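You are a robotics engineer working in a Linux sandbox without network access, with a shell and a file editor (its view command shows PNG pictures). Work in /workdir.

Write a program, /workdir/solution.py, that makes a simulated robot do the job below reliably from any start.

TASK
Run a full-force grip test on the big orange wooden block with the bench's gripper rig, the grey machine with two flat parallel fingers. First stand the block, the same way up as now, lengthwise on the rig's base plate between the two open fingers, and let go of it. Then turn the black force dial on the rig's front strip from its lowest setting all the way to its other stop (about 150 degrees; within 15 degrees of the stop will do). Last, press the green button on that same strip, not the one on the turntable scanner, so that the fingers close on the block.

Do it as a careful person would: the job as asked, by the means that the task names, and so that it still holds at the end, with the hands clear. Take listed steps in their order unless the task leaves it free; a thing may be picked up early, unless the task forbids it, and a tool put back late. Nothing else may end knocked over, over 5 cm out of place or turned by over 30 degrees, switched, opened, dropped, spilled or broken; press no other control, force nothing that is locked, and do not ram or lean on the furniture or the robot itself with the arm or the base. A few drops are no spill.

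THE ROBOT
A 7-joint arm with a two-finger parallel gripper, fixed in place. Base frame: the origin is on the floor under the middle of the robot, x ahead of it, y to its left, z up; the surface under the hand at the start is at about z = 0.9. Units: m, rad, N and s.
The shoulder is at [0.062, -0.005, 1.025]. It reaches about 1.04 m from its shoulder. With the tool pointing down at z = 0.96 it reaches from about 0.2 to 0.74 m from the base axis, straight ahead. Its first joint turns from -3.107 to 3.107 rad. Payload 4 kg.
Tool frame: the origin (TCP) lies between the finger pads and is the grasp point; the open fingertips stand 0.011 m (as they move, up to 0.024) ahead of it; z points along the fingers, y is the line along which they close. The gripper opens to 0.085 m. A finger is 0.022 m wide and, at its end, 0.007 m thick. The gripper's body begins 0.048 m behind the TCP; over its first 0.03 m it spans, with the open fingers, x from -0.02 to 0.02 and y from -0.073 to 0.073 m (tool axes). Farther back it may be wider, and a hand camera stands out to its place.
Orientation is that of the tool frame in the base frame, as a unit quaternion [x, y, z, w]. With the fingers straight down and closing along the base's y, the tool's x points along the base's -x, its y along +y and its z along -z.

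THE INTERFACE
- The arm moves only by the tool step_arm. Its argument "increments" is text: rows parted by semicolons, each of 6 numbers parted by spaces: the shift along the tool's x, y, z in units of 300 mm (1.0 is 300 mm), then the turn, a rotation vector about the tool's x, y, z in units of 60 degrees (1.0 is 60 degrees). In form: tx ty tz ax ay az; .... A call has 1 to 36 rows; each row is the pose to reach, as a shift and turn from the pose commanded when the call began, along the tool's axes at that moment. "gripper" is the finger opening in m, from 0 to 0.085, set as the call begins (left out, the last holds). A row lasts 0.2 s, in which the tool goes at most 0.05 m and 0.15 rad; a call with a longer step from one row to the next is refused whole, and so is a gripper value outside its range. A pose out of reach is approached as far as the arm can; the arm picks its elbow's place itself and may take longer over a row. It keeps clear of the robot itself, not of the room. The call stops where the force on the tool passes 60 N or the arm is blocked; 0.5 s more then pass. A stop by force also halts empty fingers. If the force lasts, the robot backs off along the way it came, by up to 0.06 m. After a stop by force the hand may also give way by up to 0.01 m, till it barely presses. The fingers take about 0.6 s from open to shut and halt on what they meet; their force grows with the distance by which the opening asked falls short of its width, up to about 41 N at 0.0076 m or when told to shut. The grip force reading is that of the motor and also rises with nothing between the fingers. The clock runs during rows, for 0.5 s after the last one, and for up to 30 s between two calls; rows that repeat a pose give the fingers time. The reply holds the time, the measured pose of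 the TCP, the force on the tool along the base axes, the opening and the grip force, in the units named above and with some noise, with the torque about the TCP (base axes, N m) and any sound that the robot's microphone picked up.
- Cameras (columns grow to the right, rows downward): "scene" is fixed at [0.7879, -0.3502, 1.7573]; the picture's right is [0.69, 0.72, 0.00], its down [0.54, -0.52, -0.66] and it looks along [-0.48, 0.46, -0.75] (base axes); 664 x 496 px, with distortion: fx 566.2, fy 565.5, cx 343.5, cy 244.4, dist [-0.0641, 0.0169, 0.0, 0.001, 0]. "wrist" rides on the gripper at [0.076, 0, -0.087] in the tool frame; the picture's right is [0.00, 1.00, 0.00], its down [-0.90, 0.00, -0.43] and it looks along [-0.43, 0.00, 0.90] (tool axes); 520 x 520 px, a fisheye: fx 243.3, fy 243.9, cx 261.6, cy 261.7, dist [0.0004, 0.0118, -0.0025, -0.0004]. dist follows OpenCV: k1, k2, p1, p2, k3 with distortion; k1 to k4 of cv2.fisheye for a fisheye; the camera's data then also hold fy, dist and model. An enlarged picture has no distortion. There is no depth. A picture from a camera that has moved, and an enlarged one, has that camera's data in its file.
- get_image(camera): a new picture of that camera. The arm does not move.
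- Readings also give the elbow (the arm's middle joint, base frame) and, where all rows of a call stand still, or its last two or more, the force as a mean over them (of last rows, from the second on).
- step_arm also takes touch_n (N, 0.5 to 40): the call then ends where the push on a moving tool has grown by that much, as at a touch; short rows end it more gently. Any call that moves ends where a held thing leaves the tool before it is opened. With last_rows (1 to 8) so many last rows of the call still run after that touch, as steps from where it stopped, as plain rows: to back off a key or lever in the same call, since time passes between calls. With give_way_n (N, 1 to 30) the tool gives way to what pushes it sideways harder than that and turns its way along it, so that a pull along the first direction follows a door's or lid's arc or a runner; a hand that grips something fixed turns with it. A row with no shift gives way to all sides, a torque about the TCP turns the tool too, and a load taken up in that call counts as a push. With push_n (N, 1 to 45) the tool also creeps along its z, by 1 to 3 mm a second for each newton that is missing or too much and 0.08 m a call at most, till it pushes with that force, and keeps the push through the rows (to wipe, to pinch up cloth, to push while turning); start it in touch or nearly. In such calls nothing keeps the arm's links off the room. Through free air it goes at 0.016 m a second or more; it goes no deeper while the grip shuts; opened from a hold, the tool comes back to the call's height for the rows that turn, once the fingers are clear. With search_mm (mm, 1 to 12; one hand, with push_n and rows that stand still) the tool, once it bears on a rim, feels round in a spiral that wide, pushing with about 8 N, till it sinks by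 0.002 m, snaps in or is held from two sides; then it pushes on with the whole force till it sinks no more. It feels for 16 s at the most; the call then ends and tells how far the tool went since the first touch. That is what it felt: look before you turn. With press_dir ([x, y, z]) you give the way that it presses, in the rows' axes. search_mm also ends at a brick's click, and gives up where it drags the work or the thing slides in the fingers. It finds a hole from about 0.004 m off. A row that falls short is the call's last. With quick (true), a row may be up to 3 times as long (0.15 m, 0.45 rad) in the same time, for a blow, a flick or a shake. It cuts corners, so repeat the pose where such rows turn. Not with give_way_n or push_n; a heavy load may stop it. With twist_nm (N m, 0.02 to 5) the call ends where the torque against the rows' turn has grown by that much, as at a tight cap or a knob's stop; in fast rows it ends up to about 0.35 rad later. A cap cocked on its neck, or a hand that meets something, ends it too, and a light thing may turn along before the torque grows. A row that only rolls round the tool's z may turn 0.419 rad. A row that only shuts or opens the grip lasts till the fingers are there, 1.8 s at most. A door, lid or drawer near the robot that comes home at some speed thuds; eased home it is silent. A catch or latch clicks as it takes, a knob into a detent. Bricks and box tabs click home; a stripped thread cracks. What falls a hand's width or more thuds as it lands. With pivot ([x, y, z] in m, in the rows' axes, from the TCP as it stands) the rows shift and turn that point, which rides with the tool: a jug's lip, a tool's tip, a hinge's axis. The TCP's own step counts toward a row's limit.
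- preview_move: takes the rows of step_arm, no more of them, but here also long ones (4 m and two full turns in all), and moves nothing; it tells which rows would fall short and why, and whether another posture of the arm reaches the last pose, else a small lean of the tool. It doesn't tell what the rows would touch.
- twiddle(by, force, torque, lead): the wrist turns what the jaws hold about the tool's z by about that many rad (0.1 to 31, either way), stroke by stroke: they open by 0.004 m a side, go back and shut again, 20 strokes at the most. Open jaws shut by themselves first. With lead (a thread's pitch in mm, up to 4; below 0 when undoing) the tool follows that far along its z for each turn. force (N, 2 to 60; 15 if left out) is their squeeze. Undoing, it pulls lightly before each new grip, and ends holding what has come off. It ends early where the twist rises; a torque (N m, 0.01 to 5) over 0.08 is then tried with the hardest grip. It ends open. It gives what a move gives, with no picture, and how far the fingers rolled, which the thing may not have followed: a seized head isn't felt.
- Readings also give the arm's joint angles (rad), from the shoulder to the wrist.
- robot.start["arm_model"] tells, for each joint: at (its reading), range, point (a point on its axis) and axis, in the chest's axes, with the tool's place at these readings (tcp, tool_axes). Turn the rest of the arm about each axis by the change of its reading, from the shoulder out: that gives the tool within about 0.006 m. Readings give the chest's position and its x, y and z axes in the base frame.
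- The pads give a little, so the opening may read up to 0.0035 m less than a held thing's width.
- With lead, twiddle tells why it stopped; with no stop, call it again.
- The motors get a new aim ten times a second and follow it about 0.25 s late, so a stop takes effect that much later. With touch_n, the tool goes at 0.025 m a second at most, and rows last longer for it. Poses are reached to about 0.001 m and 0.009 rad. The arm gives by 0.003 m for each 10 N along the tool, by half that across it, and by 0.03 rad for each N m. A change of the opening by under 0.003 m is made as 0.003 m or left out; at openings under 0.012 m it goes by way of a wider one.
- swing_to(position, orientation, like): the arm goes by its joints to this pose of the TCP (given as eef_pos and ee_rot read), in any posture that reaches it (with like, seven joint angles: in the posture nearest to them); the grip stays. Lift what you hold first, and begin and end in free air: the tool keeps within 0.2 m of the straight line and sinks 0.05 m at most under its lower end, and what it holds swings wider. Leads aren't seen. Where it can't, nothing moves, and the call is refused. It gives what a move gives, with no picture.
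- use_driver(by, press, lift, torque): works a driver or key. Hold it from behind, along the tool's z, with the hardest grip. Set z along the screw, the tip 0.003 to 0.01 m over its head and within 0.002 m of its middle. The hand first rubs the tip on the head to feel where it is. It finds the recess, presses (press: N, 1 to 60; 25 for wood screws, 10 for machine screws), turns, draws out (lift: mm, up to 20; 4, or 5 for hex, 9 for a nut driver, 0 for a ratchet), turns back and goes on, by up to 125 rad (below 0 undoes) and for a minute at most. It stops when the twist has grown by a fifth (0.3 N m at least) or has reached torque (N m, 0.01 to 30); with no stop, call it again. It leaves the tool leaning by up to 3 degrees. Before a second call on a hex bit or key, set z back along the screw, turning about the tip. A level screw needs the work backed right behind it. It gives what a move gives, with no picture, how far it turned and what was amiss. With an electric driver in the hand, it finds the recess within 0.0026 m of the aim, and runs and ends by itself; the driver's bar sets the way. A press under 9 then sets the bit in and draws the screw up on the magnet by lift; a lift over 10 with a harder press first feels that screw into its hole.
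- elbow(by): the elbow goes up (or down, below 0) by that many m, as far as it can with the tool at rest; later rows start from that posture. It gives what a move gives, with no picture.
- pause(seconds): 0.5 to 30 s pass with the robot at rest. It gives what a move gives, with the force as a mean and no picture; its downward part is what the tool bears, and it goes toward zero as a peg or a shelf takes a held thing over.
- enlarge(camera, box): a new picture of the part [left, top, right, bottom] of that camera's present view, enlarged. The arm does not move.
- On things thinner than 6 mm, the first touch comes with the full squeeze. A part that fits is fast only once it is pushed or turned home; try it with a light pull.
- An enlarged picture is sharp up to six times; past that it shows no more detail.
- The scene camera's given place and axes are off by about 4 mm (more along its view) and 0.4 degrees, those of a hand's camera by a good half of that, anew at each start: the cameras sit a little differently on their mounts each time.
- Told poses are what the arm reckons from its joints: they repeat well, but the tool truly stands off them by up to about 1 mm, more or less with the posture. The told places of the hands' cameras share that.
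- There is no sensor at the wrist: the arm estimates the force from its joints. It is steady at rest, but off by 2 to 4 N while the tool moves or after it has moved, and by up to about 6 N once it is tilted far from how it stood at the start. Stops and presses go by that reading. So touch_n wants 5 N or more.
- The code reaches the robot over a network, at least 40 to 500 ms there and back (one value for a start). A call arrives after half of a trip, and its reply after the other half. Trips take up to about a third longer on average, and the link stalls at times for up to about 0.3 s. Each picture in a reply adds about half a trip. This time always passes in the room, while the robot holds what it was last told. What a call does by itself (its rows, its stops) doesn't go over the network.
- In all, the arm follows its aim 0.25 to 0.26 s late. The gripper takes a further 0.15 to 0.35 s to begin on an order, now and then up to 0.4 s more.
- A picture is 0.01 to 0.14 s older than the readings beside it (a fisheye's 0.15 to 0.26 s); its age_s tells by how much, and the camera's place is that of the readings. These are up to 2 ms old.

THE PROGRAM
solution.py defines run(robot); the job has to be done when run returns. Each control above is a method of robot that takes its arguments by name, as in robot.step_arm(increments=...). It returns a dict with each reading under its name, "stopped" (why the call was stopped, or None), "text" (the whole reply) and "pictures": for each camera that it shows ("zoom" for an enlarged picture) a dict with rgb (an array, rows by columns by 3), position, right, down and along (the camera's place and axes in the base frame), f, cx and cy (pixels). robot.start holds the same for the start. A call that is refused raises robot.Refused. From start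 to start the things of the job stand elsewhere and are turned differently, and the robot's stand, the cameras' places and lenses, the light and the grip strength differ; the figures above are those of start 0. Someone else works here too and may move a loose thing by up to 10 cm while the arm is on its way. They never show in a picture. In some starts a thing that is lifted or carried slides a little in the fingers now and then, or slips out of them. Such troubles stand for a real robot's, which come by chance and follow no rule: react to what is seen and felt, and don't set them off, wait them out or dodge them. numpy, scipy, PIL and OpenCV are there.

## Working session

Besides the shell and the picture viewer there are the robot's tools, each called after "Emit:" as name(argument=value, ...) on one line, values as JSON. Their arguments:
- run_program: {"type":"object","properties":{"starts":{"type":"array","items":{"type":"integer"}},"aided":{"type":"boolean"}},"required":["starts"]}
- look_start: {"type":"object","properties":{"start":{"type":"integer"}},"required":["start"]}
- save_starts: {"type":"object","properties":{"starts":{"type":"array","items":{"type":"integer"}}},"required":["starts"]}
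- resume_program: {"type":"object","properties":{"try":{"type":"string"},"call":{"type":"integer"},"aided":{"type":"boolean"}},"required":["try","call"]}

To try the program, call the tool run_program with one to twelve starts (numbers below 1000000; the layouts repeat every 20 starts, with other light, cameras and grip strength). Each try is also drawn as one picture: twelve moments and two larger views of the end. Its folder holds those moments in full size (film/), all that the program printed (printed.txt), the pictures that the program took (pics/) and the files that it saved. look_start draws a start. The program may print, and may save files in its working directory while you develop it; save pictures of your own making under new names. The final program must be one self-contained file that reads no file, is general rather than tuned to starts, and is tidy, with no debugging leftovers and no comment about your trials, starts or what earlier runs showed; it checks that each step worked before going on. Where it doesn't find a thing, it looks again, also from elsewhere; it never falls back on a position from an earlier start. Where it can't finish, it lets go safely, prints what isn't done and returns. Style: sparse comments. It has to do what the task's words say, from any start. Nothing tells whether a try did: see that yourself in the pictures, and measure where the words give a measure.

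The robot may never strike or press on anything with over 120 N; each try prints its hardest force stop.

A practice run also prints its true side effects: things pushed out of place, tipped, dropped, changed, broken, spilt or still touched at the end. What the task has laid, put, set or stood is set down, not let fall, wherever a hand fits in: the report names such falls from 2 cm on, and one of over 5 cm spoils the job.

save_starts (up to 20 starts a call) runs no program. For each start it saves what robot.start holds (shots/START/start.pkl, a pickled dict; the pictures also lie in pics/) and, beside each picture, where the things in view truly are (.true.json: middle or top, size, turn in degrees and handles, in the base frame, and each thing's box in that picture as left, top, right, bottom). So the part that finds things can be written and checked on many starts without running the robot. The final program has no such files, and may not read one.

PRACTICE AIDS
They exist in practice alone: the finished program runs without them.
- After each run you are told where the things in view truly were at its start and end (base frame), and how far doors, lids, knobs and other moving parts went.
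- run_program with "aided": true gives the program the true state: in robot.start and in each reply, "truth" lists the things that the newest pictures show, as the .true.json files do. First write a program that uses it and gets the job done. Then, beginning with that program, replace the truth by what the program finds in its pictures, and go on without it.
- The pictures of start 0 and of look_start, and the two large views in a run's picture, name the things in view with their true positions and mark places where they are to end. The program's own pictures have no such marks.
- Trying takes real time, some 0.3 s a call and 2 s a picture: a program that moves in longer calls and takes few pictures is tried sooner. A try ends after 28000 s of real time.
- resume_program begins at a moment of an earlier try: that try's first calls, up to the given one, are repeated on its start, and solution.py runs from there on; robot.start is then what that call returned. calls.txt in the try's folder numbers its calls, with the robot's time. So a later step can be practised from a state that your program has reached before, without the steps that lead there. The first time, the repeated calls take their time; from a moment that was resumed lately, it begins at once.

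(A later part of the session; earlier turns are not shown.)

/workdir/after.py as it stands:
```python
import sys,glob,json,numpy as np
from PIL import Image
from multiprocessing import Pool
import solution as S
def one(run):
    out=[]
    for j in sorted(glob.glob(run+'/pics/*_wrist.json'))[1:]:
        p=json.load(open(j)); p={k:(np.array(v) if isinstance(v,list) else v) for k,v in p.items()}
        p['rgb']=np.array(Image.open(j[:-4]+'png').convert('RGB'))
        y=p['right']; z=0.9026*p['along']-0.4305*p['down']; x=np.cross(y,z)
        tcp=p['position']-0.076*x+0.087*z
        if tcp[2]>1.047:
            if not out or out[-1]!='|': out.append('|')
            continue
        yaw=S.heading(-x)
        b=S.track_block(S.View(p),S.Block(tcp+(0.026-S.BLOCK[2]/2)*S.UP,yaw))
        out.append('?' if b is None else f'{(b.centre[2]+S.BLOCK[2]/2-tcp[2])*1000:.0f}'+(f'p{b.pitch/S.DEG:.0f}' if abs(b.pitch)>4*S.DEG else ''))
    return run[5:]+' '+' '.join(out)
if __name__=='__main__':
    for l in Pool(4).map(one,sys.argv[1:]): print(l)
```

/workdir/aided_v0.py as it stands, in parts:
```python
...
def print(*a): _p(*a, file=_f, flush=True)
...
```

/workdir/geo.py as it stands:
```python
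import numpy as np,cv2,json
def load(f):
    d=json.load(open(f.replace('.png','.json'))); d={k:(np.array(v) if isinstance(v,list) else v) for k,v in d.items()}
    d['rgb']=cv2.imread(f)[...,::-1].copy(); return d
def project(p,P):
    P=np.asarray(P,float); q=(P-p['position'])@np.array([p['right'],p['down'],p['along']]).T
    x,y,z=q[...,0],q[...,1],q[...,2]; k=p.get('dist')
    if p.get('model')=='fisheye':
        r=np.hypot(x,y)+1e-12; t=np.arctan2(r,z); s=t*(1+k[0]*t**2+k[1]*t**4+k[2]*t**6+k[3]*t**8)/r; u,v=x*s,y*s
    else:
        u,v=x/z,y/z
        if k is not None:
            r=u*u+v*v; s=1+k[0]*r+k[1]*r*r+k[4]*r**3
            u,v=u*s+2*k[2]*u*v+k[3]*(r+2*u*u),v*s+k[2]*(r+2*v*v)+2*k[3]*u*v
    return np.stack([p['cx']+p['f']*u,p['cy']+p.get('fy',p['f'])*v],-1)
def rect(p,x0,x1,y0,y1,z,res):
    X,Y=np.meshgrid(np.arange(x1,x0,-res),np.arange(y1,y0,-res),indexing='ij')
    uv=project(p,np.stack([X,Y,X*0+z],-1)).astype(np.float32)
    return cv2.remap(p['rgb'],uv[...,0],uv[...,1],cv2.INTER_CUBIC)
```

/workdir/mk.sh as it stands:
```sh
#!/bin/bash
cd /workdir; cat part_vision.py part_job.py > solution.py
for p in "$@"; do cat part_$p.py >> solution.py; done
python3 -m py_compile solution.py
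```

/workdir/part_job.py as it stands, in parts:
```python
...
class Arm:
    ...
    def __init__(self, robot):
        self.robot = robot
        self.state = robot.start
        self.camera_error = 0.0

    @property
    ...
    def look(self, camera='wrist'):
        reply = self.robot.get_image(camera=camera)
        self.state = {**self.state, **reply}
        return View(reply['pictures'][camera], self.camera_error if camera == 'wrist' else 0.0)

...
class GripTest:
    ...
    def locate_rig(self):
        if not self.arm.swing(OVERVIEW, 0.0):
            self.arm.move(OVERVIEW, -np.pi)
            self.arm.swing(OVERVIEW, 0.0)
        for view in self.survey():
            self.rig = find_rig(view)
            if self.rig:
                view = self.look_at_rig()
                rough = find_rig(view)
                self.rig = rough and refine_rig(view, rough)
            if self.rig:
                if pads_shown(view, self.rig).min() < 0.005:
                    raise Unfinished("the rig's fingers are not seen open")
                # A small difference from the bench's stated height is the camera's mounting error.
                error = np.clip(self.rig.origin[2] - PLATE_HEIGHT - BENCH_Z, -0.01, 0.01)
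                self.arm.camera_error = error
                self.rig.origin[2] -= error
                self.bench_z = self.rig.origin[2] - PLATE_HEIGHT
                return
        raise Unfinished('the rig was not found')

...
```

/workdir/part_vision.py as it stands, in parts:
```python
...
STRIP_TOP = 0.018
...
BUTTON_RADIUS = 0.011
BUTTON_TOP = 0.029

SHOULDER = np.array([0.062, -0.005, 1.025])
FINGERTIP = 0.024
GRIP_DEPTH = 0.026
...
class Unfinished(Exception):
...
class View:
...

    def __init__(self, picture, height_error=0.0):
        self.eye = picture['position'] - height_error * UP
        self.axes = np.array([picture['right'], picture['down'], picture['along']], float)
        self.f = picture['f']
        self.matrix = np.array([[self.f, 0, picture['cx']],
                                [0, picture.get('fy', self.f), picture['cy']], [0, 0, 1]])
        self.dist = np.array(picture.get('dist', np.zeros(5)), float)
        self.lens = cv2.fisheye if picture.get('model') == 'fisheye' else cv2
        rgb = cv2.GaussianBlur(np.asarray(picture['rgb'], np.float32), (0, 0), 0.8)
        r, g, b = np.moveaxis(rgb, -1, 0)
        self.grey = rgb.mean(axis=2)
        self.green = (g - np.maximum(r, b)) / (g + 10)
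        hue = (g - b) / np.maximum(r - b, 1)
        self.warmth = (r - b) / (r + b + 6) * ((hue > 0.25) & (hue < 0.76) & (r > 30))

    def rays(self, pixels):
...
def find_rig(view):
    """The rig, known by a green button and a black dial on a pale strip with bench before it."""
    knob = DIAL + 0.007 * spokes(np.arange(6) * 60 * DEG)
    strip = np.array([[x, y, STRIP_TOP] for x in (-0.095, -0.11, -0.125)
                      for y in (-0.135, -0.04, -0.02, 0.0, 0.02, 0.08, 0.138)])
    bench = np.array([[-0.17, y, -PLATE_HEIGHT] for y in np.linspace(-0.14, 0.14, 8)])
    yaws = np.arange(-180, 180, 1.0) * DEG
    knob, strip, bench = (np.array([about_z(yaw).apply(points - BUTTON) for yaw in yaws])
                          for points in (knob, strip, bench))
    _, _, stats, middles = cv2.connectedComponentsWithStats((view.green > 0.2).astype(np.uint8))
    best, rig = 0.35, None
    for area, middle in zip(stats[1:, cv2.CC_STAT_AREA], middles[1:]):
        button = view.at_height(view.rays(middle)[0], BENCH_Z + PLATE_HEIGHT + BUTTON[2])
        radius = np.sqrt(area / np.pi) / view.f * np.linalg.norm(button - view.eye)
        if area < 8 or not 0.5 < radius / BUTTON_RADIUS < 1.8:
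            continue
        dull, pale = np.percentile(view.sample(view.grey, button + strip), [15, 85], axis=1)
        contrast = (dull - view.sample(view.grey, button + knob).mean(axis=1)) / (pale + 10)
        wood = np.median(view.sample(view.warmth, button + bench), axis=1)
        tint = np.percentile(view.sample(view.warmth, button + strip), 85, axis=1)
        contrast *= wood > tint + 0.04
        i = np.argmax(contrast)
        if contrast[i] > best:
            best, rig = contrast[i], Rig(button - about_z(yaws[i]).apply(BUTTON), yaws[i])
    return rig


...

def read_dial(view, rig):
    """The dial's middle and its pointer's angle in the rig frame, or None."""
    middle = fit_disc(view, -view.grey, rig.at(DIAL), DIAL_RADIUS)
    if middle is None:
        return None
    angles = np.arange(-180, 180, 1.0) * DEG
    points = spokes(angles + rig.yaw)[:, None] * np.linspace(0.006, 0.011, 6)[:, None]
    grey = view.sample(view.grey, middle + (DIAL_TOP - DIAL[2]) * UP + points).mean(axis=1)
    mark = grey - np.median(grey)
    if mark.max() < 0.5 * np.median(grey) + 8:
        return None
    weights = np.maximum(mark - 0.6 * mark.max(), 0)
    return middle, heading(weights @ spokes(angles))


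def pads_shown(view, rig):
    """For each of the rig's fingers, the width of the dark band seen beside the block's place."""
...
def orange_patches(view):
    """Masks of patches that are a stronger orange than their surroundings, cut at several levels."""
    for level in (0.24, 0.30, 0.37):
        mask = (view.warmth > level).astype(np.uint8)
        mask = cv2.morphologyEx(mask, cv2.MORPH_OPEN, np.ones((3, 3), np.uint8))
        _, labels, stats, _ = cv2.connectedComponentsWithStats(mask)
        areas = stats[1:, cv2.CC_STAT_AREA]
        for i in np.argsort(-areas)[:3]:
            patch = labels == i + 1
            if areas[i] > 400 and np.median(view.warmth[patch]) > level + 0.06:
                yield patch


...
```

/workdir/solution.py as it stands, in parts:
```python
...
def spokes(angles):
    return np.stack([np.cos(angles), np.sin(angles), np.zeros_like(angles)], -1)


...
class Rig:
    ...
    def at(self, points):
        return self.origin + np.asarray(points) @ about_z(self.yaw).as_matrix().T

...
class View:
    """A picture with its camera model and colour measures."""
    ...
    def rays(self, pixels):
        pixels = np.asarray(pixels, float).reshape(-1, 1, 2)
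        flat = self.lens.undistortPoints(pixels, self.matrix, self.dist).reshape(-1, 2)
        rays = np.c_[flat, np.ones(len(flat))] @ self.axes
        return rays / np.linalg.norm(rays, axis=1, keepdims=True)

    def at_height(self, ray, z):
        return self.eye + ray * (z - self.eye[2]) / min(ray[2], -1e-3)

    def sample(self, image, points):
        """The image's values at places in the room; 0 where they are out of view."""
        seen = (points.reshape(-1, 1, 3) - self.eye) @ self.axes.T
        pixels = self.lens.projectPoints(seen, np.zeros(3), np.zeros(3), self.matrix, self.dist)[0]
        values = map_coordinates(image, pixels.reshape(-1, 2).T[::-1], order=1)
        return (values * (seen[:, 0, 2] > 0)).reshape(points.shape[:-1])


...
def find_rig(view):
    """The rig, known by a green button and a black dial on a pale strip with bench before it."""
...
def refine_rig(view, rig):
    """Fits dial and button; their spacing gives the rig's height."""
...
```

View /workdir/runs/025_start52000/film.png

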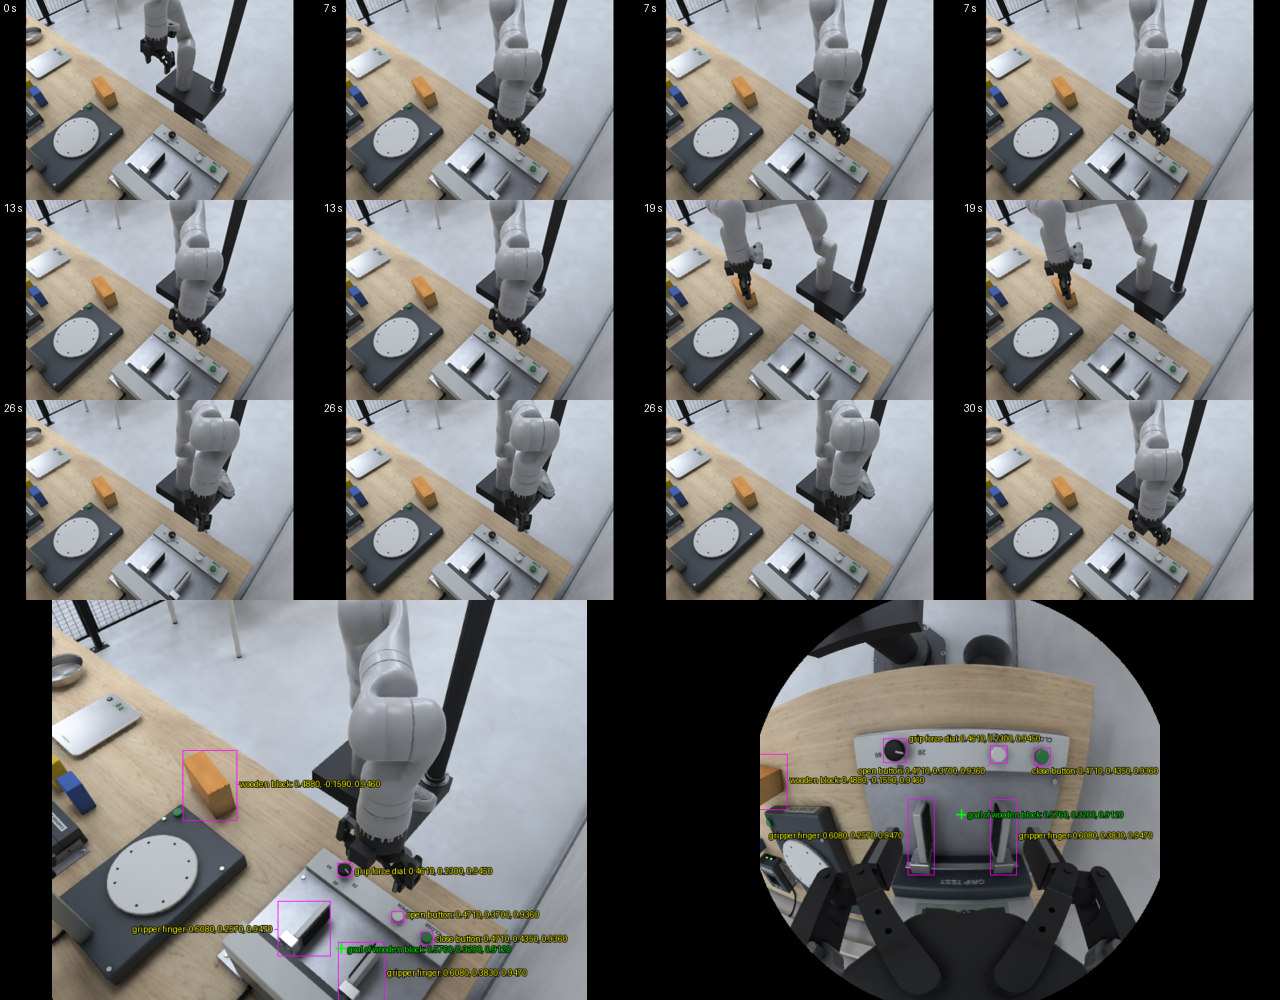

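```bash
cd /workdir && python3 after.py runs/025_*; ls runs/025_start52000/pics; cat > t_rig.py <<'E'
import sys,glob,json,numpy as np
from PIL import Image
import solution as S
def load(j):
    p=json.load(open(j)); p={k:(np.array(v) if isinstance(v,list) else v) for k,v in p.items()}
    p['rgb']=np.array(Image.open(j[:-4]+'png').convert('RGB')); return p
if __name__=='__main__':
    for j in sorted(glob.glob(sys.argv[1]+'/pics/*.json')):
        if 'true' in j: continue
        v=S.View(load(j)); r=S.find_rig(v)
        print(j[-16:], v.eye.round(3), r and (r.origin.round(3), round(r.yaw/S.DEG)), r and S.refine_rig(v,r))
E
python3 t_rig.py runs/025_start52000
```

```text
025_start52000 |
025_start52001 | 25 27 27 27 27 27 27 27 27 27 27 27 27 27 27 27 27 27 28 | ? ? |
025_start52002 | 20 25 25 25 25 25 25 24 25 25 25 25 24 24 24 25 25 | ? ? |
025_start52003 | 23 27 27 27 27 27 27 27 27 27 27 27 27 27 27 28 28 | ? ? |
025_start52004 | 25 26 26 26 26 26 26 26 26 26 26 26 26 25 25 25 26 27 | ? ? |
025_start52005 | 19 24 24 24 24 24 24 24 24 24 24 24 24 23 23 23 24 24 | ? ? |
025_start52006 | 25 26 26 26 26 26 26 26 26 26 26 26 26 26 27 27 | ? ? |
025_start52007 | ? | 24 25 7 7 | 25 25 25 25 25 26 26 26 26 26 26 26 19 19 20 20 20 | ? ? |
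025_start52008 | 23 23 23 23 23 23 23 23 23 23 23 23 23 23 24 24 -27 -26 | ? ? | ? ? |
025_start52009 | 27 26 26 27 27 26 -12 -12 | 26 27 7 7 | 25 27 27 27 27 27 27 27 27 27 27 27 27 27 27 22 22 18 17 | ? ? |
000_scene.json
000_scene.png
000_wrist.json
000_wrist.png
002_wrist.json
002_wrist.png
005_wrist.json
005_wrist.png
006_scene.json
006_scene.png
008_wrist.json
008_wrist.png
010_wrist.json
010_wrist.png
013_wrist.json
013_wrist.png
015_wrist.json
015_wrist.png
018_wrist.json
018_wrist.png
020_wrist.json
020_wrist.png
022_wrist.json
022_wrist.png
025_wrist.json
025_wrist.png
026_scene.json
026_scene.png
028_wrist.json
028_wrist.png
s/000_scene.json [0.827 0.499 1.749] (array([0.569, 0.32 , 0.912]), 0) Rig(origin=array([0.57261397, 0.32075616, 0.91973149]), yaw=np.float64(0.002449538848959598))
s/000_wrist.json [0.291 0.078 1.258] (array([0.57 , 0.316, 0.912]), -1) Rig(origin=array([0.57296562, 0.32026119, 0.90897105]), yaw=np.float64(0.0025690033415082247))
s/002_wrist.json [0.323 0.201 1.257] (array([0.568, 0.315, 0.912]), -2) Rig(origin=array([0.5729968 , 0.32070315, 0.91051599]), yaw=np.float64(0.0031021618992310707))
s/005_wrist.json [0.422 0.32  1.186] None None
s/006_scene.json [0.827 0.499 1.749] (array([0.569, 0.32 , 0.912]), 0) Rig(origin=array([0.57313597, 0.3211318 , 0.92087274]), yaw=np.float64(0.0026281350796439895))
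s/008_wrist.json [0.422 0.32  1.187] None None
s/010_wrist.json [0.391 0.099 1.236] (array([0.569, 0.316, 0.912]), -2) None
s/013_wrist.json [0.42  0.321 1.186] None None
s/015_wrist.json [ 0.363 -0.101  1.238] None None
s/018_wrist.json [0.491 0.05  1.236] None None
s/020_wrist.json [0.272 0.099 1.237] (array([0.563, 0.311, 0.912]), -4) None
s/022_wrist.json [0.417 0.321 1.188] (array([ 0.743, -0.234,  0.912]), 24) None
s/025_wrist.json [0.39  0.368 1.237] None None
s/026_scene.json [0.827 0.499 1.749] (array([0.569, 0.32 , 0.912]), 0) Rig(origin=array([0.57280575, 0.32086799, 0.92013312]), yaw=np.float64(0.002527994610782791))
s/028_wrist.json [0.422 0.32  1.186] None None
```

```bash
cd /workdir && cat > t_rig2.py <<'E'
import sys,numpy as np,cv2
import solution as S
from t_rig import load
from PIL import Image
for j in sys.argv[1:]:
    p=load(j); v=S.View(p)
    rig=S.Rig(np.array([.574,.32,.912]),0.0)
    _, _, stats, middles = cv2.connectedComponentsWithStats((v.green > 0.2).astype(np.uint8))
    for a,m in zip(stats[1:,4],middles[1:]):
        b=v.at_height(v.rays(m)[0],0.936); r=np.sqrt(a/np.pi)/v.f*np.linalg.norm(b-v.eye)
        if a>=4: print('blob',a,m.round(),b.round(3),round(r/S.BUTTON_RADIUS,2))
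    pts=rig.at(S.BUTTON+np.array([[x,y,0.003] for x in (-.005,0,.005) for y in (-.005,0,.005)]))
    print('green',v.sample(v.green,pts).round(2))
    print('rgb',[v.sample(p['rgb'][...,c].astype(float),pts).mean().round() for c in range(3)])
    knob = S.DIAL + 0.007 * S.spokes(np.arange(6) * 60 * S.DEG)
    strip = np.array([[x, y, S.STRIP_TOP] for x in (-0.095, -0.11, -0.125) for y in (-0.135, -0.04, -0.02, 0.0, 0.02, 0.08, 0.138)])
    bench = np.array([[-0.17, y, -S.PLATE_HEIGHT] for y in np.linspace(-0.14, 0.14, 8)])
    print('knob',v.sample(v.grey,rig.at(knob)).round(),'strip',np.percentile(v.sample(v.grey,rig.at(strip)),[15,85]),'wood',np.median(v.sample(v.warmth,rig.at(bench))))
E
python3 t_rig2.py runs/025_start52000/pics/005_wrist.json runs/025_start52000/pics/002_wrist.json runs/025_start52000/pics/006_scene.json
python3 -c "
from PIL import Image
im=Image.open('runs/025_start52000/pics/005_wrist.png').crop((100,120,440,280)).resize((1360,640),Image.LANCZOS); im.save('pics/z52000.png')"
```

```text
blob 262 [368. 201.] [0.469 0.435 0.936] 0.95
blob 62 [ 16. 296.] [ 0.6   -0.172  0.936] 0.96
blob 31 [ 17. 339.] [ 0.73  -0.288  0.936] 0.85
green [0.36 0.38 0.37 0.39 0.37 0.36 0.36 0.37 0.36]
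rgb [np.float64(45.0), np.float64(119.0), np.float64(71.0)]
knob [ 38. 138.  45.  52.  49.  41.] strip [169.49613953 193.42253113] wood 0.0
blob 92 [405. 257.] [0.468 0.434 0.936] 0.85
blob 66 [ 88. 317.] [ 0.602 -0.161  0.936] 0.96
blob 40 [ 66. 351.] [ 0.73  -0.31   0.936] 0.97
green [0.35 0.37 0.3  0.37 0.37 0.32 0.28 0.31 0.22]
rgb [np.float64(48.0), np.float64(118.0), np.float64(75.0)]
knob [ 29. 120.  28.  34.  34.  32.] strip [168.46130371 185.24050903] wood 0.0
blob 111 [156. 264.] [ 0.581 -0.165  0.936] 1.06
blob 161 [464. 418.] [0.464 0.435 0.936] 1.06
green [0.37 0.38 0.37 0.36 0.37 0.36 0.26 0.33 0.27]
rgb [np.float64(38.0), np.float64(84.0), np.float64(50.0)]
knob [17. 15. 97. 96. 36. 34.] strip [138.60255432 158.02098083] wood 0.14006233
```

View /workdir/pics/z52000.png

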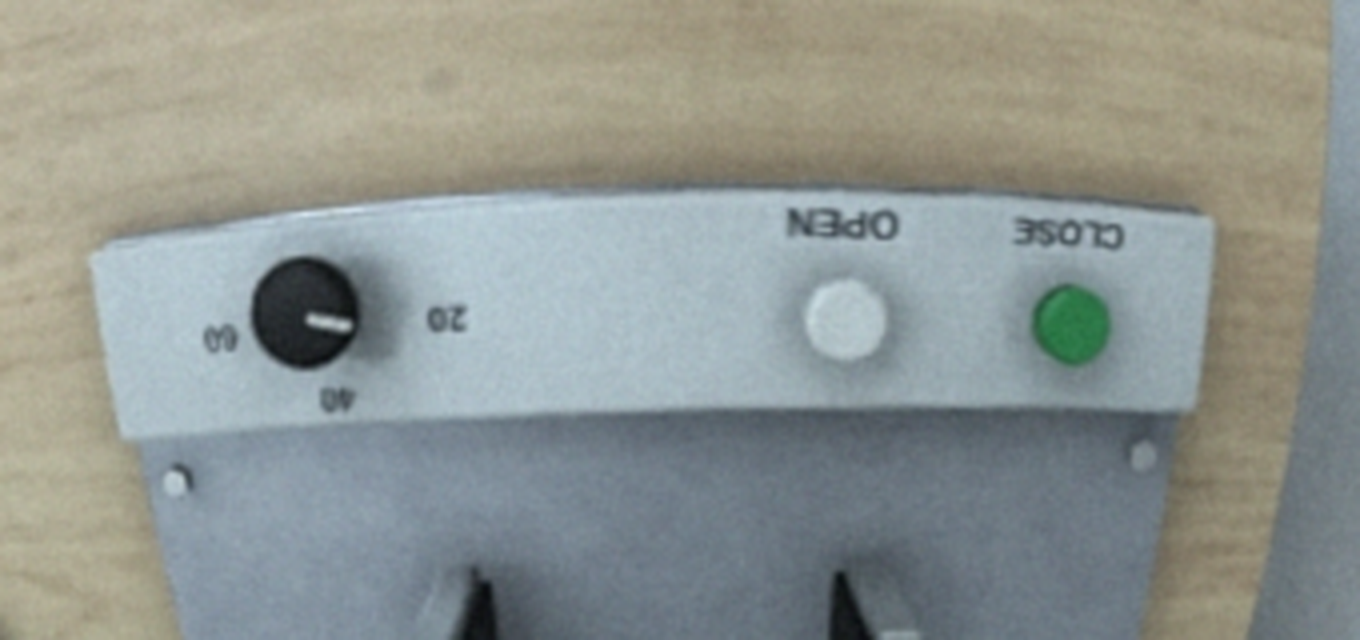

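```bash
cd /workdir && ls shots | wc -l; ls shots | tr '\n' ' '; ls shots/$(ls shots | head -1) shots/$(ls shots | head -1)/pics; cat t_col.py | head -50; sed -n 1,40p t_vis3.py; nproc
```

```text
20
0 1 10 11 12 13 14 15 16 17 18 19 2 3 4 5 6 7 8 9 shots/0:
pics
start.pkl

shots/0/pics:
000_scene.json
000_scene.png
000_scene.true.json
000_wrist.json
000_wrist.png
000_wrist.true.json
from geo import *
import pickle,itertools
def feat(rgb):
    f=cv2.GaussianBlur(rgb.astype(np.float32),(0,0),0.8)+3
    return (f[...,0]-f[...,2])/(f[...,0]+f[...,2]), (f[...,1]-f[...,2])/np.maximum(f[...,0]-f[...,2],1)
out=[]
for s in range(20):
  row=''
  for c in('scene','wrist'):
    p=load(f'shots/{s}/pics/000_{c}.png')
    T=[t for t in json.load(open(f'shots/{s}/pics/000_{c}.true.json'))['things'] if t['name']=='wooden block']
    if not T: continue
    t=T[0]; a=np.radians(t['yaw']); R=np.array([[np.cos(a),-np.sin(a),0],[np.sin(a),np.cos(a),0],[0,0,1]])
    C=np.array(list(itertools.product((-.5,.5),repeat=3)))*t['size']@R.T+t['centre']
    m=np.zeros(p['rgb'].shape[:2],np.uint8); cv2.fillConvexPoly(m,cv2.convexHull(project(p,C).round().astype(np.int32)),1)
    S,H=feat(p['rgb']); V=p['rgb'][...,0]
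    i=(cv2.erode(m,np.ones((9,9)))>0)&(S>0.1); o=(cv2.dilate(m,np.ones((41,41)))>0)&(cv2.dilate(m,np.ones((11,11)))==0)&(S>0.1)
    if i.sum()<5: continue
    row+=f' {c} in S{np.percentile(S[i],[3,50,95]).round(2)} H{np.percentile(H[i],[3,97]).round(2)} out S{np.percentile(S[o],[50,97]).round(2)} H{np.median(H[o]):.2f}'
  print(s,row)
ims=[]
import glob
for s in (1,2,5,15):
  fs=sorted(glob.glob(f'runs/004_start{s}/pics/*wrist.png'))
  k={1:4,2:4,5:4,15:3}[s]
  ims.append(np.hstack([cv2.imread(f)[110:450,60:460] for f in (fs[k],fs[k+1],fs[k+3],fs[min(k+9,len(fs)-1)],fs[-1])]))
cv2.imwrite('/tmp/a.png',np.vstack(ims))
import json,glob,re,numpy as np,time
from geo import load
from part_vision import *
np.set_printoptions(suppress=True,linewidth=200)
for d in [f'runs/004_start{s}' for s in (1,2,5,8,15)]:
    L=open(d+'/log.txt').read().split('\n'); B=[];tag='start'
    for l in L:
        m=re.match(r'    block (\[.*?\]) (\S+) (\S+)',l)
        if m: B.append((tag,np.array(eval(m[1])),float(m[2]),float(m[3])))
        elif l: tag=l.split(' ')[0]
    fs=sorted(glob.glob(d+'/pics/*wrist.png'))[1:]
    print(d)
    for f,(tag,c,y,t) in zip(fs,B):
        if tag not in('rig','hover','down','lift','carry','set','end') and not(tag=='up' and abs(load(f)['position'][1]-c[1])<0.01): continue
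        v=View(load(f)); t0=time.time()
        if tag in('rig','hover','up','end'): b=find_block(v,0.9)
        else: b=track_block(v,Block(c+[0.003,0,0.04 if d[-1]=='2' and tag!='down' else 0.003],y*DEG+0.02))
        print('  ',tag,'None' if b is None else f'{np.round((b.centre-c)*1000).astype(int)} y{wrap(b.yaw-y*DEG,np.pi)/DEG:.1f} p{b.pitch/DEG:.1f} r{b.roll/DEG:.1f} s{b.score:.2f} {time.time()-t0:.1f}s',end=';')
    print()
2
```

Emit:
save_starts(starts=[60000,60001,60002,60003,60004,60005,60006,60007,60008,60009,60010,60011,60012,60013,60014,60015,60016,60017,60018,60019])

```text
shots/60000: start.pkl, pics/000_scene.true.json, pics/000_wrist.true.json
shots/60001: start.pkl, pics/000_scene.true.json, pics/000_wrist.true.json
shots/60002: start.pkl, pics/000_scene.true.json, pics/000_wrist.true.json
shots/60003: start.pkl, pics/000_scene.true.json, pics/000_wrist.true.json
shots/60004: start.pkl, pics/000_scene.true.json, pics/000_wrist.true.json
shots/60005: start.pkl, pics/000_scene.true.json, pics/000_wrist.true.json
shots/60006: start.pkl, pics/000_scene.true.json, pics/000_wrist.true.json
shots/60007: start.pkl, pics/000_scene.true.json, pics/000_wrist.true.json
shots/60008: start.pkl, pics/000_scene.true.json, pics/000_wrist.true.json
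shots/60009: start.pkl, pics/000_scene.true.json, pics/000_wrist.true.json
shots/60010: start.pkl, pics/000_scene.true.json, pics/000_wrist.true.json
shots/60011: start.pkl, pics/000_scene.true.json, pics/000_wrist.true.json
shots/60012: start.pkl, pics/000_scene.true.json, pics/000_wrist.true.json
shots/60013: start.pkl, pics/000_scene.true.json, pics/000_wrist.true.json
shots/60014: start.pkl, pics/000_scene.true.json, pics/000_wrist.true.json
shots/60015: start.pkl, pics/000_scene.true.json, pics/000_wrist.true.json
shots/60016: start.pkl, pics/000_scene.true.json, pics/000_wrist.true.json
shots/60017: start.pkl, pics/000_scene.true.json, pics/000_wrist.true.json
shots/60018: start.pkl, pics/000_scene.true.json, pics/000_wrist.true.json
shots/60019: start.pkl, pics/000_scene.true.json, pics/000_wrist.true.json
```

Emit:
save_starts(starts=[61000,61001,61002,61003,61004,61005,61006,61007,61008,61009,61010,61011,61012,61013,61014,61015,61016,61017,61018,61019])

```text
shots/61000: start.pkl, pics/000_scene.true.json, pics/000_wrist.true.json
shots/61001: start.pkl, pics/000_scene.true.json, pics/000_wrist.true.json
shots/61002: start.pkl, pics/000_scene.true.json, pics/000_wrist.true.json
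shots/61003: start.pkl, pics/000_scene.true.json, pics/000_wrist.true.json
shots/61004: start.pkl, pics/000_scene.true.json, pics/000_wrist.true.json
shots/61005: start.pkl, pics/000_scene.true.json, pics/000_wrist.true.json
shots/61006: start.pkl, pics/000_scene.true.json, pics/000_wrist.true.json
shots/61007: start.pkl, pics/000_scene.true.json, pics/000_wrist.true.json
shots/61008: start.pkl, pics/000_scene.true.json, pics/000_wrist.true.json
shots/61009: start.pkl, pics/000_scene.true.json, pics/000_wrist.true.json
shots/61010: start.pkl, pics/000_scene.true.json, pics/000_wrist.true.json
shots/61011: start.pkl, pics/000_scene.true.json, pics/000_wrist.true.json
shots/61012: start.pkl, pics/000_scene.true.json, pics/000_wrist.true.json
shots/61013: start.pkl, pics/000_scene.true.json, pics/000_wrist.true.json
shots/61014: start.pkl, pics/000_scene.true.json, pics/000_wrist.true.json
shots/61015: start.pkl, pics/000_scene.true.json, pics/000_wrist.true.json
shots/61016: start.pkl, pics/000_scene.true.json, pics/000_wrist.true.json
shots/61017: start.pkl, pics/000_scene.true.json, pics/000_wrist.true.json
shots/61018: start.pkl, pics/000_scene.true.json, pics/000_wrist.true.json
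shots/61019: start.pkl, pics/000_scene.true.json, pics/000_wrist.true.json
```

Emit:
save_starts(starts=[62000,62001,62002,62003,62004,62005,62006,62007,62008,62009,62010,62011,62012,62013,62014,62015,62016,62017,62018,62019])

```text
shots/62000: start.pkl, pics/000_scene.true.json, pics/000_wrist.true.json
shots/62001: start.pkl, pics/000_scene.true.json, pics/000_wrist.true.json
shots/62002: start.pkl, pics/000_scene.true.json, pics/000_wrist.true.json
shots/62003: start.pkl, pics/000_scene.true.json, pics/000_wrist.true.json
shots/62004: start.pkl, pics/000_scene.true.json, pics/000_wrist.true.json
shots/62005: start.pkl, pics/000_scene.true.json, pics/000_wrist.true.json
shots/62006: start.pkl, pics/000_scene.true.json, pics/000_wrist.true.json
shots/62007: start.pkl, pics/000_scene.true.json, pics/000_wrist.true.json
shots/62008: start.pkl, pics/000_scene.true.json, pics/000_wrist.true.json
shots/62009: start.pkl, pics/000_scene.true.json, pics/000_wrist.true.json
shots/62010: start.pkl, pics/000_scene.true.json, pics/000_wrist.true.json
shots/62011: start.pkl, pics/000_scene.true.json, pics/000_wrist.true.json
shots/62012: start.pkl, pics/000_scene.true.json, pics/000_wrist.true.json
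shots/62013: start.pkl, pics/000_scene.true.json, pics/000_wrist.true.json
shots/62014: start.pkl, pics/000_scene.true.json, pics/000_wrist.true.json
shots/62015: start.pkl, pics/000_scene.true.json, pics/000_wrist.true.json
shots/62016: start.pkl, pics/000_scene.true.json, pics/000_wrist.true.json
shots/62017: start.pkl, pics/000_scene.true.json, pics/000_wrist.true.json
shots/62018: start.pkl, pics/000_scene.true.json, pics/000_wrist.true.json
shots/62019: start.pkl, pics/000_scene.true.json, pics/000_wrist.true.json
```

Emit:
save_starts(starts=[63000,63001,63002,63003,63004,63005,63006,63007,63008,63009,63010,63011,63012,63013,63014,63015,63016,63017,63018,63019])

```text
shots/63000: start.pkl, pics/000_scene.true.json, pics/000_wrist.true.json
shots/63001: start.pkl, pics/000_scene.true.json, pics/000_wrist.true.json
shots/63002: start.pkl, pics/000_scene.true.json, pics/000_wrist.true.json
shots/63003: start.pkl, pics/000_scene.true.json, pics/000_wrist.true.json
shots/63004: start.pkl, pics/000_scene.true.json, pics/000_wrist.true.json
shots/63005: start.pkl, pics/000_scene.true.json, pics/000_wrist.true.json
shots/63006: start.pkl, pics/000_scene.true.json, pics/000_wrist.true.json
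shots/63007: start.pkl, pics/000_scene.true.json, pics/000_wrist.true.json
shots/63008: start.pkl, pics/000_scene.true.json, pics/000_wrist.true.json
shots/63009: start.pkl, pics/000_scene.true.json, pics/000_wrist.true.json
shots/63010: start.pkl, pics/000_scene.true.json, pics/000_wrist.true.json
shots/63011: start.pkl, pics/000_scene.true.json, pics/000_wrist.true.json
shots/63012: start.pkl, pics/000_scene.true.json, pics/000_wrist.true.json
shots/63013: start.pkl, pics/000_scene.true.json, pics/000_wrist.true.json
shots/63014: start.pkl, pics/000_scene.true.json, pics/000_wrist.true.json
shots/63015: start.pkl, pics/000_scene.true.json, pics/000_wrist.true.json
shots/63016: start.pkl, pics/000_scene.true.json, pics/000_wrist.true.json
shots/63017: start.pkl, pics/000_scene.true.json, pics/000_wrist.true.json
shots/63018: start.pkl, pics/000_scene.true.json, pics/000_wrist.true.json
shots/63019: start.pkl, pics/000_scene.true.json, pics/000_wrist.true.json
```

```bash
cd /workdir && cat shots/60000/pics/000_wrist.true.json | head -c 900; echo; cat > t_cast.py <<'E'
# colours of strip, bench, button, block top in the runs' own wrist pictures
import sys,glob,json,numpy as np
import solution as S
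from t_rig import load
RIG={0:(.576,.32),1:(.526,.32),2:(.626,.27),3:(.576,.32),4:(.576,.32),5:(.526,.32),6:(.576,.27),7:(.526,.27),8:(.626,.32),9:(.626,.27),10:(.626,.32),11:(.526,.32),12:(.576,.37),13:(.576,.32),14:(.576,.32),15:(.626,.32),16:(.526,.27),17:(.626,.32),18:(.576,.37),19:(.576,.32)}
def rig_of(s): return S.Rig(np.array([RIG[s%20][0]-.002,RIG[s%20][1],.912]),0.0)
def col(v,p,pts): return np.array([np.median(v.sample(p['rgb'][...,c].astype(float),pts)) for c in range(3)])
strip = np.array([[x, y, S.STRIP_TOP] for x in (-0.095, -0.11, -0.125) for y in (-0.135, -0.04, -0.02, 0.0, 0.02, 0.08, 0.138)])
bench = np.array([[-0.17, y, -S.PLATE_HEIGHT] for y in np.linspace(-0.14, 0.14, 18)])
def wh(c): return (c[0]-c[2])/(c[0]+c[2]+6),(c[1]-c[2])/max(c[0]-c[2],1)
if __name__=='__main__':
  rows=[];seen=set()
  for d in sorted(glob.glob('runs/0*_start*'),reverse=True):
    s=int(d.split('start')[1]); fs=[f for f in sorted(glob.glob(d+'/pics/*_wrist.json'))]
    if s in seen or len(fs)<12 and s!=52000: continue
    rig=rig_of(s); p=load(fs[2]); v=S.View(p)
    if np.linalg.norm(v.eye[:2]-rig.at([-.146,0,0])[:2])>0.02: continue
    seen.add(s)
    w=col(v,p,rig.at(strip)); b=col(v,p,rig.at(bench)); g=col(v,p,rig.at(S.BUTTON+np.array([[x,y,0.003] for x in (-.005,0,.005) for y in (-.005,0,.005)])))
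    p2=load(fs[-1]); v2=S.View(p2)
    t=col(v2,p2,rig.at([[x,y,.093] for x in (-.05,-.03,-.01) for y in (-.015,0,.015)])); w2=col(v2,p2,rig.at(strip))
    k=w.mean()/w; gn=g*k
    rows.append([s,w.mean(),w[0]/w[1],w[2]/w[1],*wh(b),*wh(b*k),*wh(t),*wh(t*k),(g[1]-max(g[0],g[2]))/(g[1]+10),(gn[1]-max(gn[0],gn[2]))/(gn[1]+10),w2[0]/w2[2]/(w[0]/w[2])])
  R=np.array(rows); np.set_printoptions(suppress=True,linewidth=200,precision=2)
  print(len(R),'start grey r/g b/g | bench w h | bench WB w h | block w h | block WB w h | green raw WB | drift')
  print(R[R[:,0]==52000]); R2=R[R[:,0]!=52000]
  print(np.percentile(R2,[0,5,50,95,100],axis=0))
E
python3 t_cast.py
```

```text
{"time_s": 0.0, "things": [{"name": "wooden block", "centre": [0.488, -0.159, 0.946], "size": [0.135, 0.055, 0.093], "yaw": -103.0, "tilt": 0, "foot_top_z": [0.9, 0.993], "box": [44, 316, 109, 370]}, {"name": "gripper test bed", "top": [0.576, 0.32, 0.912], "size": [0.14, 0.096], "yaw": 180.0}, {"name": "grip force dial", "centre": [0.461, 0.23, 0.945], "handles": [[0.461, 0.23, 0.949]], "moves": "turns", "axis": [0.0, 0.0, -1.0], "pivot": [0.461, 0.23, 0.93], "now": -75.0, "shut_open": [-75.0, 75.0], "box": [202, 345, 217, 360]}, {"name": "close button", "centre": [0.471, 0.435, 0.936], "handles": [[0.471, 0.435, 0.941]], "moves": "slides", "axis": [0.0, 0.0, -1.0], "now": -0.0, "shut_open": [0.0, 0.004], "box": [299, 349, 309, 358]}, {"name": "open button", "centre": [0.471, 0.37, 0.936], "handles": [[0.471, 0.37, 0.941]], "moves": "slides", "axis": [0.0, 0.0, -1.0], "now": -0.0, "shut
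111 start grey r/g b/g | bench w h | bench WB w h | block w h | block WB w h | green raw WB | drift
[[52000.     185.5      0.91     1.04     0.08     0.85     0.15     0.58    -0.09    -8.63    -0.03    -3.94     0.38     0.4      1.  ]]
[[    0.     121.42     0.93     0.88     0.11     0.46     0.15     0.49    -0.01     0.04    -0.04    -1.67     0.36     0.35     0.99]
 [    5.45   127.41     0.95     0.92     0.14     0.51     0.15     0.51     0.48     0.47     0.5      0.48     0.39     0.39     1.01]
 [ 2005.5    151.12     1.       0.96     0.19     0.58     0.17     0.55     0.53     0.5      0.51     0.49     0.42     0.4      1.02]
 [52003.55   180.91     1.05     1.01     0.23     0.67     0.18     0.58     0.56     0.53     0.53     0.51     0.45     0.41     1.03]
 [52009.     210.88     1.08     1.03     0.26     0.73     0.19     0.6      0.59     0.57     0.53     0.54     0.48     0.42     1.04]]
```

```bash
cd /workdir && python3 - <<'E'
v=open('part_vision.py').read()
def rep(s,a,b):
    assert s.count(a)==1,a
    return s.replace(a,b)
v=rep(v,"""BUTTON_TOP = 0.029
""","""BUTTON_TOP = 0.029
BARE_STRIP = np.array([[x, y, STRIP_TOP] for x in (-0.095, -0.11, -0.125)
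                       for y in (-0.135, -0.04, -0.02, 0.0, 0.02, 0.08, 0.138)])
""")
v=rep(v,"""    def __init__(self, picture, height_error=0.0):""","""    def __init__(self, picture, height_error=0.0, colour_cast=1.0):""")
v=rep(v,"""        rgb = cv2.GaussianBlur(np.asarray(picture['rgb'], np.float32), (0, 0), 0.8)
        r, g, b = np.moveaxis(rgb, -1, 0)
        self.grey = rgb.mean(axis=2)
        self.green = (g - np.maximum(r, b)) / (g + 10)
        hue = (g - b) / np.maximum(r - b, 1)
        self.warmth = (r - b) / (r + b + 6) * ((hue > 0.25) & (hue < 0.76) & (r > 30))
""","""        rgb = cv2.GaussianBlur(np.asarray(picture['rgb'], np.float32), (0, 0), 0.8) / colour_cast
        r, g, b = self.channels = np.moveaxis(rgb, -1, 0)
        self.grey = rgb.mean(axis=2)
        self.green = (g - np.maximum(r, b)) / (g + 10)
        self.warmth = (r - b) / (r + b + 6)
        hue = (g - b) / np.maximum(r - b, 1)
        self.orange = self.warmth * ((hue > 0.25) & (hue < 0.76) & (r > 30))
""")
v=rep(v,"""    strip = np.array([[x, y, STRIP_TOP] for x in (-0.095, -0.11, -0.125)
                      for y in (-0.135, -0.04, -0.02, 0.0, 0.02, 0.08, 0.138)])
""","")
v=rep(v,"for points in (knob, strip, bench))","for points in (knob, BARE_STRIP, bench))")
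v=rep(v,"""def read_dial(view, rig):""","""def colour_cast(view, rig):
    \"\"\"How strong red, green and blue come out on the rig's grey strip.\"\"\"
    colour = np.array([np.median(view.sample(channel, rig.at(BARE_STRIP))) for channel in view.channels])
    return colour / colour.mean()


def read_dial(view, rig):""")
v=v.replace("height_error=0.0, colour_cast=1.0","height_error=0.0, cast=1.0").replace("0.8) / colour_cast","0.8) / cast")
v=rep(v,"mask = (view.warmth > level)","mask = (view.orange > level)")
v=rep(v,"np.median(view.warmth[patch])","np.median(view.orange[patch])")
v=rep(v,"""    colour = np.array([np.median(view.sample(channel, rig.at(BARE_STRIP))) for channel in view.channels])
""","""    colour = np.median([view.sample(channel, rig.at(BARE_STRIP)) for channel in view.channels], axis=1)
""")
open('part_vision.py','w').write(v)
j=open('part_job.py').read()
j=rep(j,"""        self.camera_error = 0.0
""","""        self.calibration = {'wrist': {}, 'scene': {}}
""")
j=rep(j,"""View(reply['pictures'][camera], self.camera_error if camera == 'wrist' else 0.0)""","""View(reply['pictures'][camera], **self.calibration[camera])""")
j=rep(j,"""                rough = find_rig(view)
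                self.rig = rough and refine_rig(view, rough)
            if self.rig:
                if pads_shown(view, self.rig).min() < 0.005:
                    raise Unfinished("the rig's fingers are not seen open")
                # A small""","""                self.rig = refine_rig(view, find_rig(view) or self.rig)
            if self.rig and pads_shown(view, self.rig).min() >= 0.005:
                # A small""")
j=rep(j,"""                self.arm.camera_error = error
""","""                self.arm.calibration['wrist'] = dict(height_error=error, cast=colour_cast(view, self.rig))
""")
j=rep(j,"raise Unfinished('the rig was not found')","raise Unfinished('the rig was not found with its fingers open')")
open('part_job.py','w').write(j)
E
./mk.sh; grep -n "camera_error" *.py | grep -v "_v[12]\|old_" ; awk 'length>102' solution.py
cat > t_rig3.py <<'E'
# rig finding on all start pictures, old against new
import sys,glob,numpy as np,importlib
from multiprocessing import Pool
from t_rig import load
from t_cast import rig_of
import solution as N, solution_v2 as O
def one(a):
    s,j=a; p=load(j); out=[]
    for S in (O,N):
        r=S.find_rig(S.View(p)); t=rig_of(s)
        out.append('none' if r is None else 'ok' if np.linalg.norm(r.origin-t.origin)<0.03 else 'FALSE')
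    return (j[-10:-5],*out),j
if __name__=='__main__':
    A=[(int(d.split('/')[1]),f'{d}/pics/000_{c}.json') for d in glob.glob('shots/*') for c in('wrist','scene')]
    from collections import Counter
    R=Pool(2).map(one,A)
    for k,n in sorted(Counter(r for r,_ in R).items()): print(k,n)
    print([j for r,j in R if r[2]=='FALSE' or r[1]=='ok'!=r[2]])
E
python3 t_rig3.py; python3 t_rig.py runs/025_start52000 | cut -c1-150
```

```text
    colour = np.median([view.sample(channel, rig.at(BARE_STRIP)) for channel in view.channels], axis=1)
                self.arm.calibration['wrist'] = dict(height_error=error, cast=colour_cast(view, self.rig))
('scene', 'none', 'ok') 1
('scene', 'ok', 'ok') 99
('wrist', 'none', 'none') 7
('wrist', 'ok', 'ok') 93
[]
s/000_scene.json [0.827 0.499 1.749] (array([0.569, 0.32 , 0.912]), 0) Rig(origin=array([0.57261397, 0.32075616, 0.91973149]), yaw=np.float64(0.002449
s/000_wrist.json [0.291 0.078 1.258] (array([0.57 , 0.316, 0.912]), -1) Rig(origin=array([0.57296562, 0.32026119, 0.90897105]), yaw=np.float64(0.00256
s/002_wrist.json [0.323 0.201 1.257] (array([0.57 , 0.317, 0.912]), -1) Rig(origin=array([0.57299769, 0.32070133, 0.91052664]), yaw=np.float64(0.00313
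s/005_wrist.json [0.422 0.32  1.186] (array([0.576, 0.322, 0.912]), 1) Rig(origin=array([0.57398101, 0.32107733, 0.91089071]), yaw=np.float64(0.000179
s/006_scene.json [0.827 0.499 1.749] (array([0.569, 0.32 , 0.912]), 0) Rig(origin=array([0.57313597, 0.3211318 , 0.92087274]), yaw=np.float64(0.002628
s/008_wrist.json [0.422 0.32  1.187] (array([0.576, 0.322, 0.912]), 1) Rig(origin=array([0.57416738, 0.32102369, 0.91047022]), yaw=np.float64(0.001365
s/010_wrist.json [0.391 0.099 1.236] (array([0.575, 0.321, 0.912]), 1) None
s/013_wrist.json [0.42  0.321 1.186] (array([0.576, 0.322, 0.912]), 1) Rig(origin=array([0.57422218, 0.32076813, 0.91051215]), yaw=np.float64(-0.00047
s/015_wrist.json [ 0.363 -0.101  1.238] None None
s/018_wrist.json [0.491 0.05  1.236] None None
s/020_wrist.json [0.272 0.099 1.237] (array([0.573, 0.319, 0.912]), 1) None
s/022_wrist.json [0.417 0.321 1.188] (array([0.576, 0.322, 0.912]), 1) Rig(origin=array([0.57429127, 0.32087685, 0.91019274]), yaw=np.float64(0.000338
s/025_wrist.json [0.39  0.368 1.237] (array([0.576, 0.322, 0.912]), 1) Rig(origin=array([0.57447571, 0.32101017, 0.90962809]), yaw=np.float64(0.000939
s/026_scene.json [0.827 0.499 1.749] (array([0.569, 0.32 , 0.912]), 0) Rig(origin=array([0.57280575, 0.32086799, 0.92013312]), yaw=np.float64(0.002527
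s/028_wrist.json [0.422 0.32  1.186] (array([0.576, 0.322, 0.912]), 1) Rig(origin=array([0.57433752, 0.32093134, 0.91029315]), yaw=np.float64(-8.09623
```

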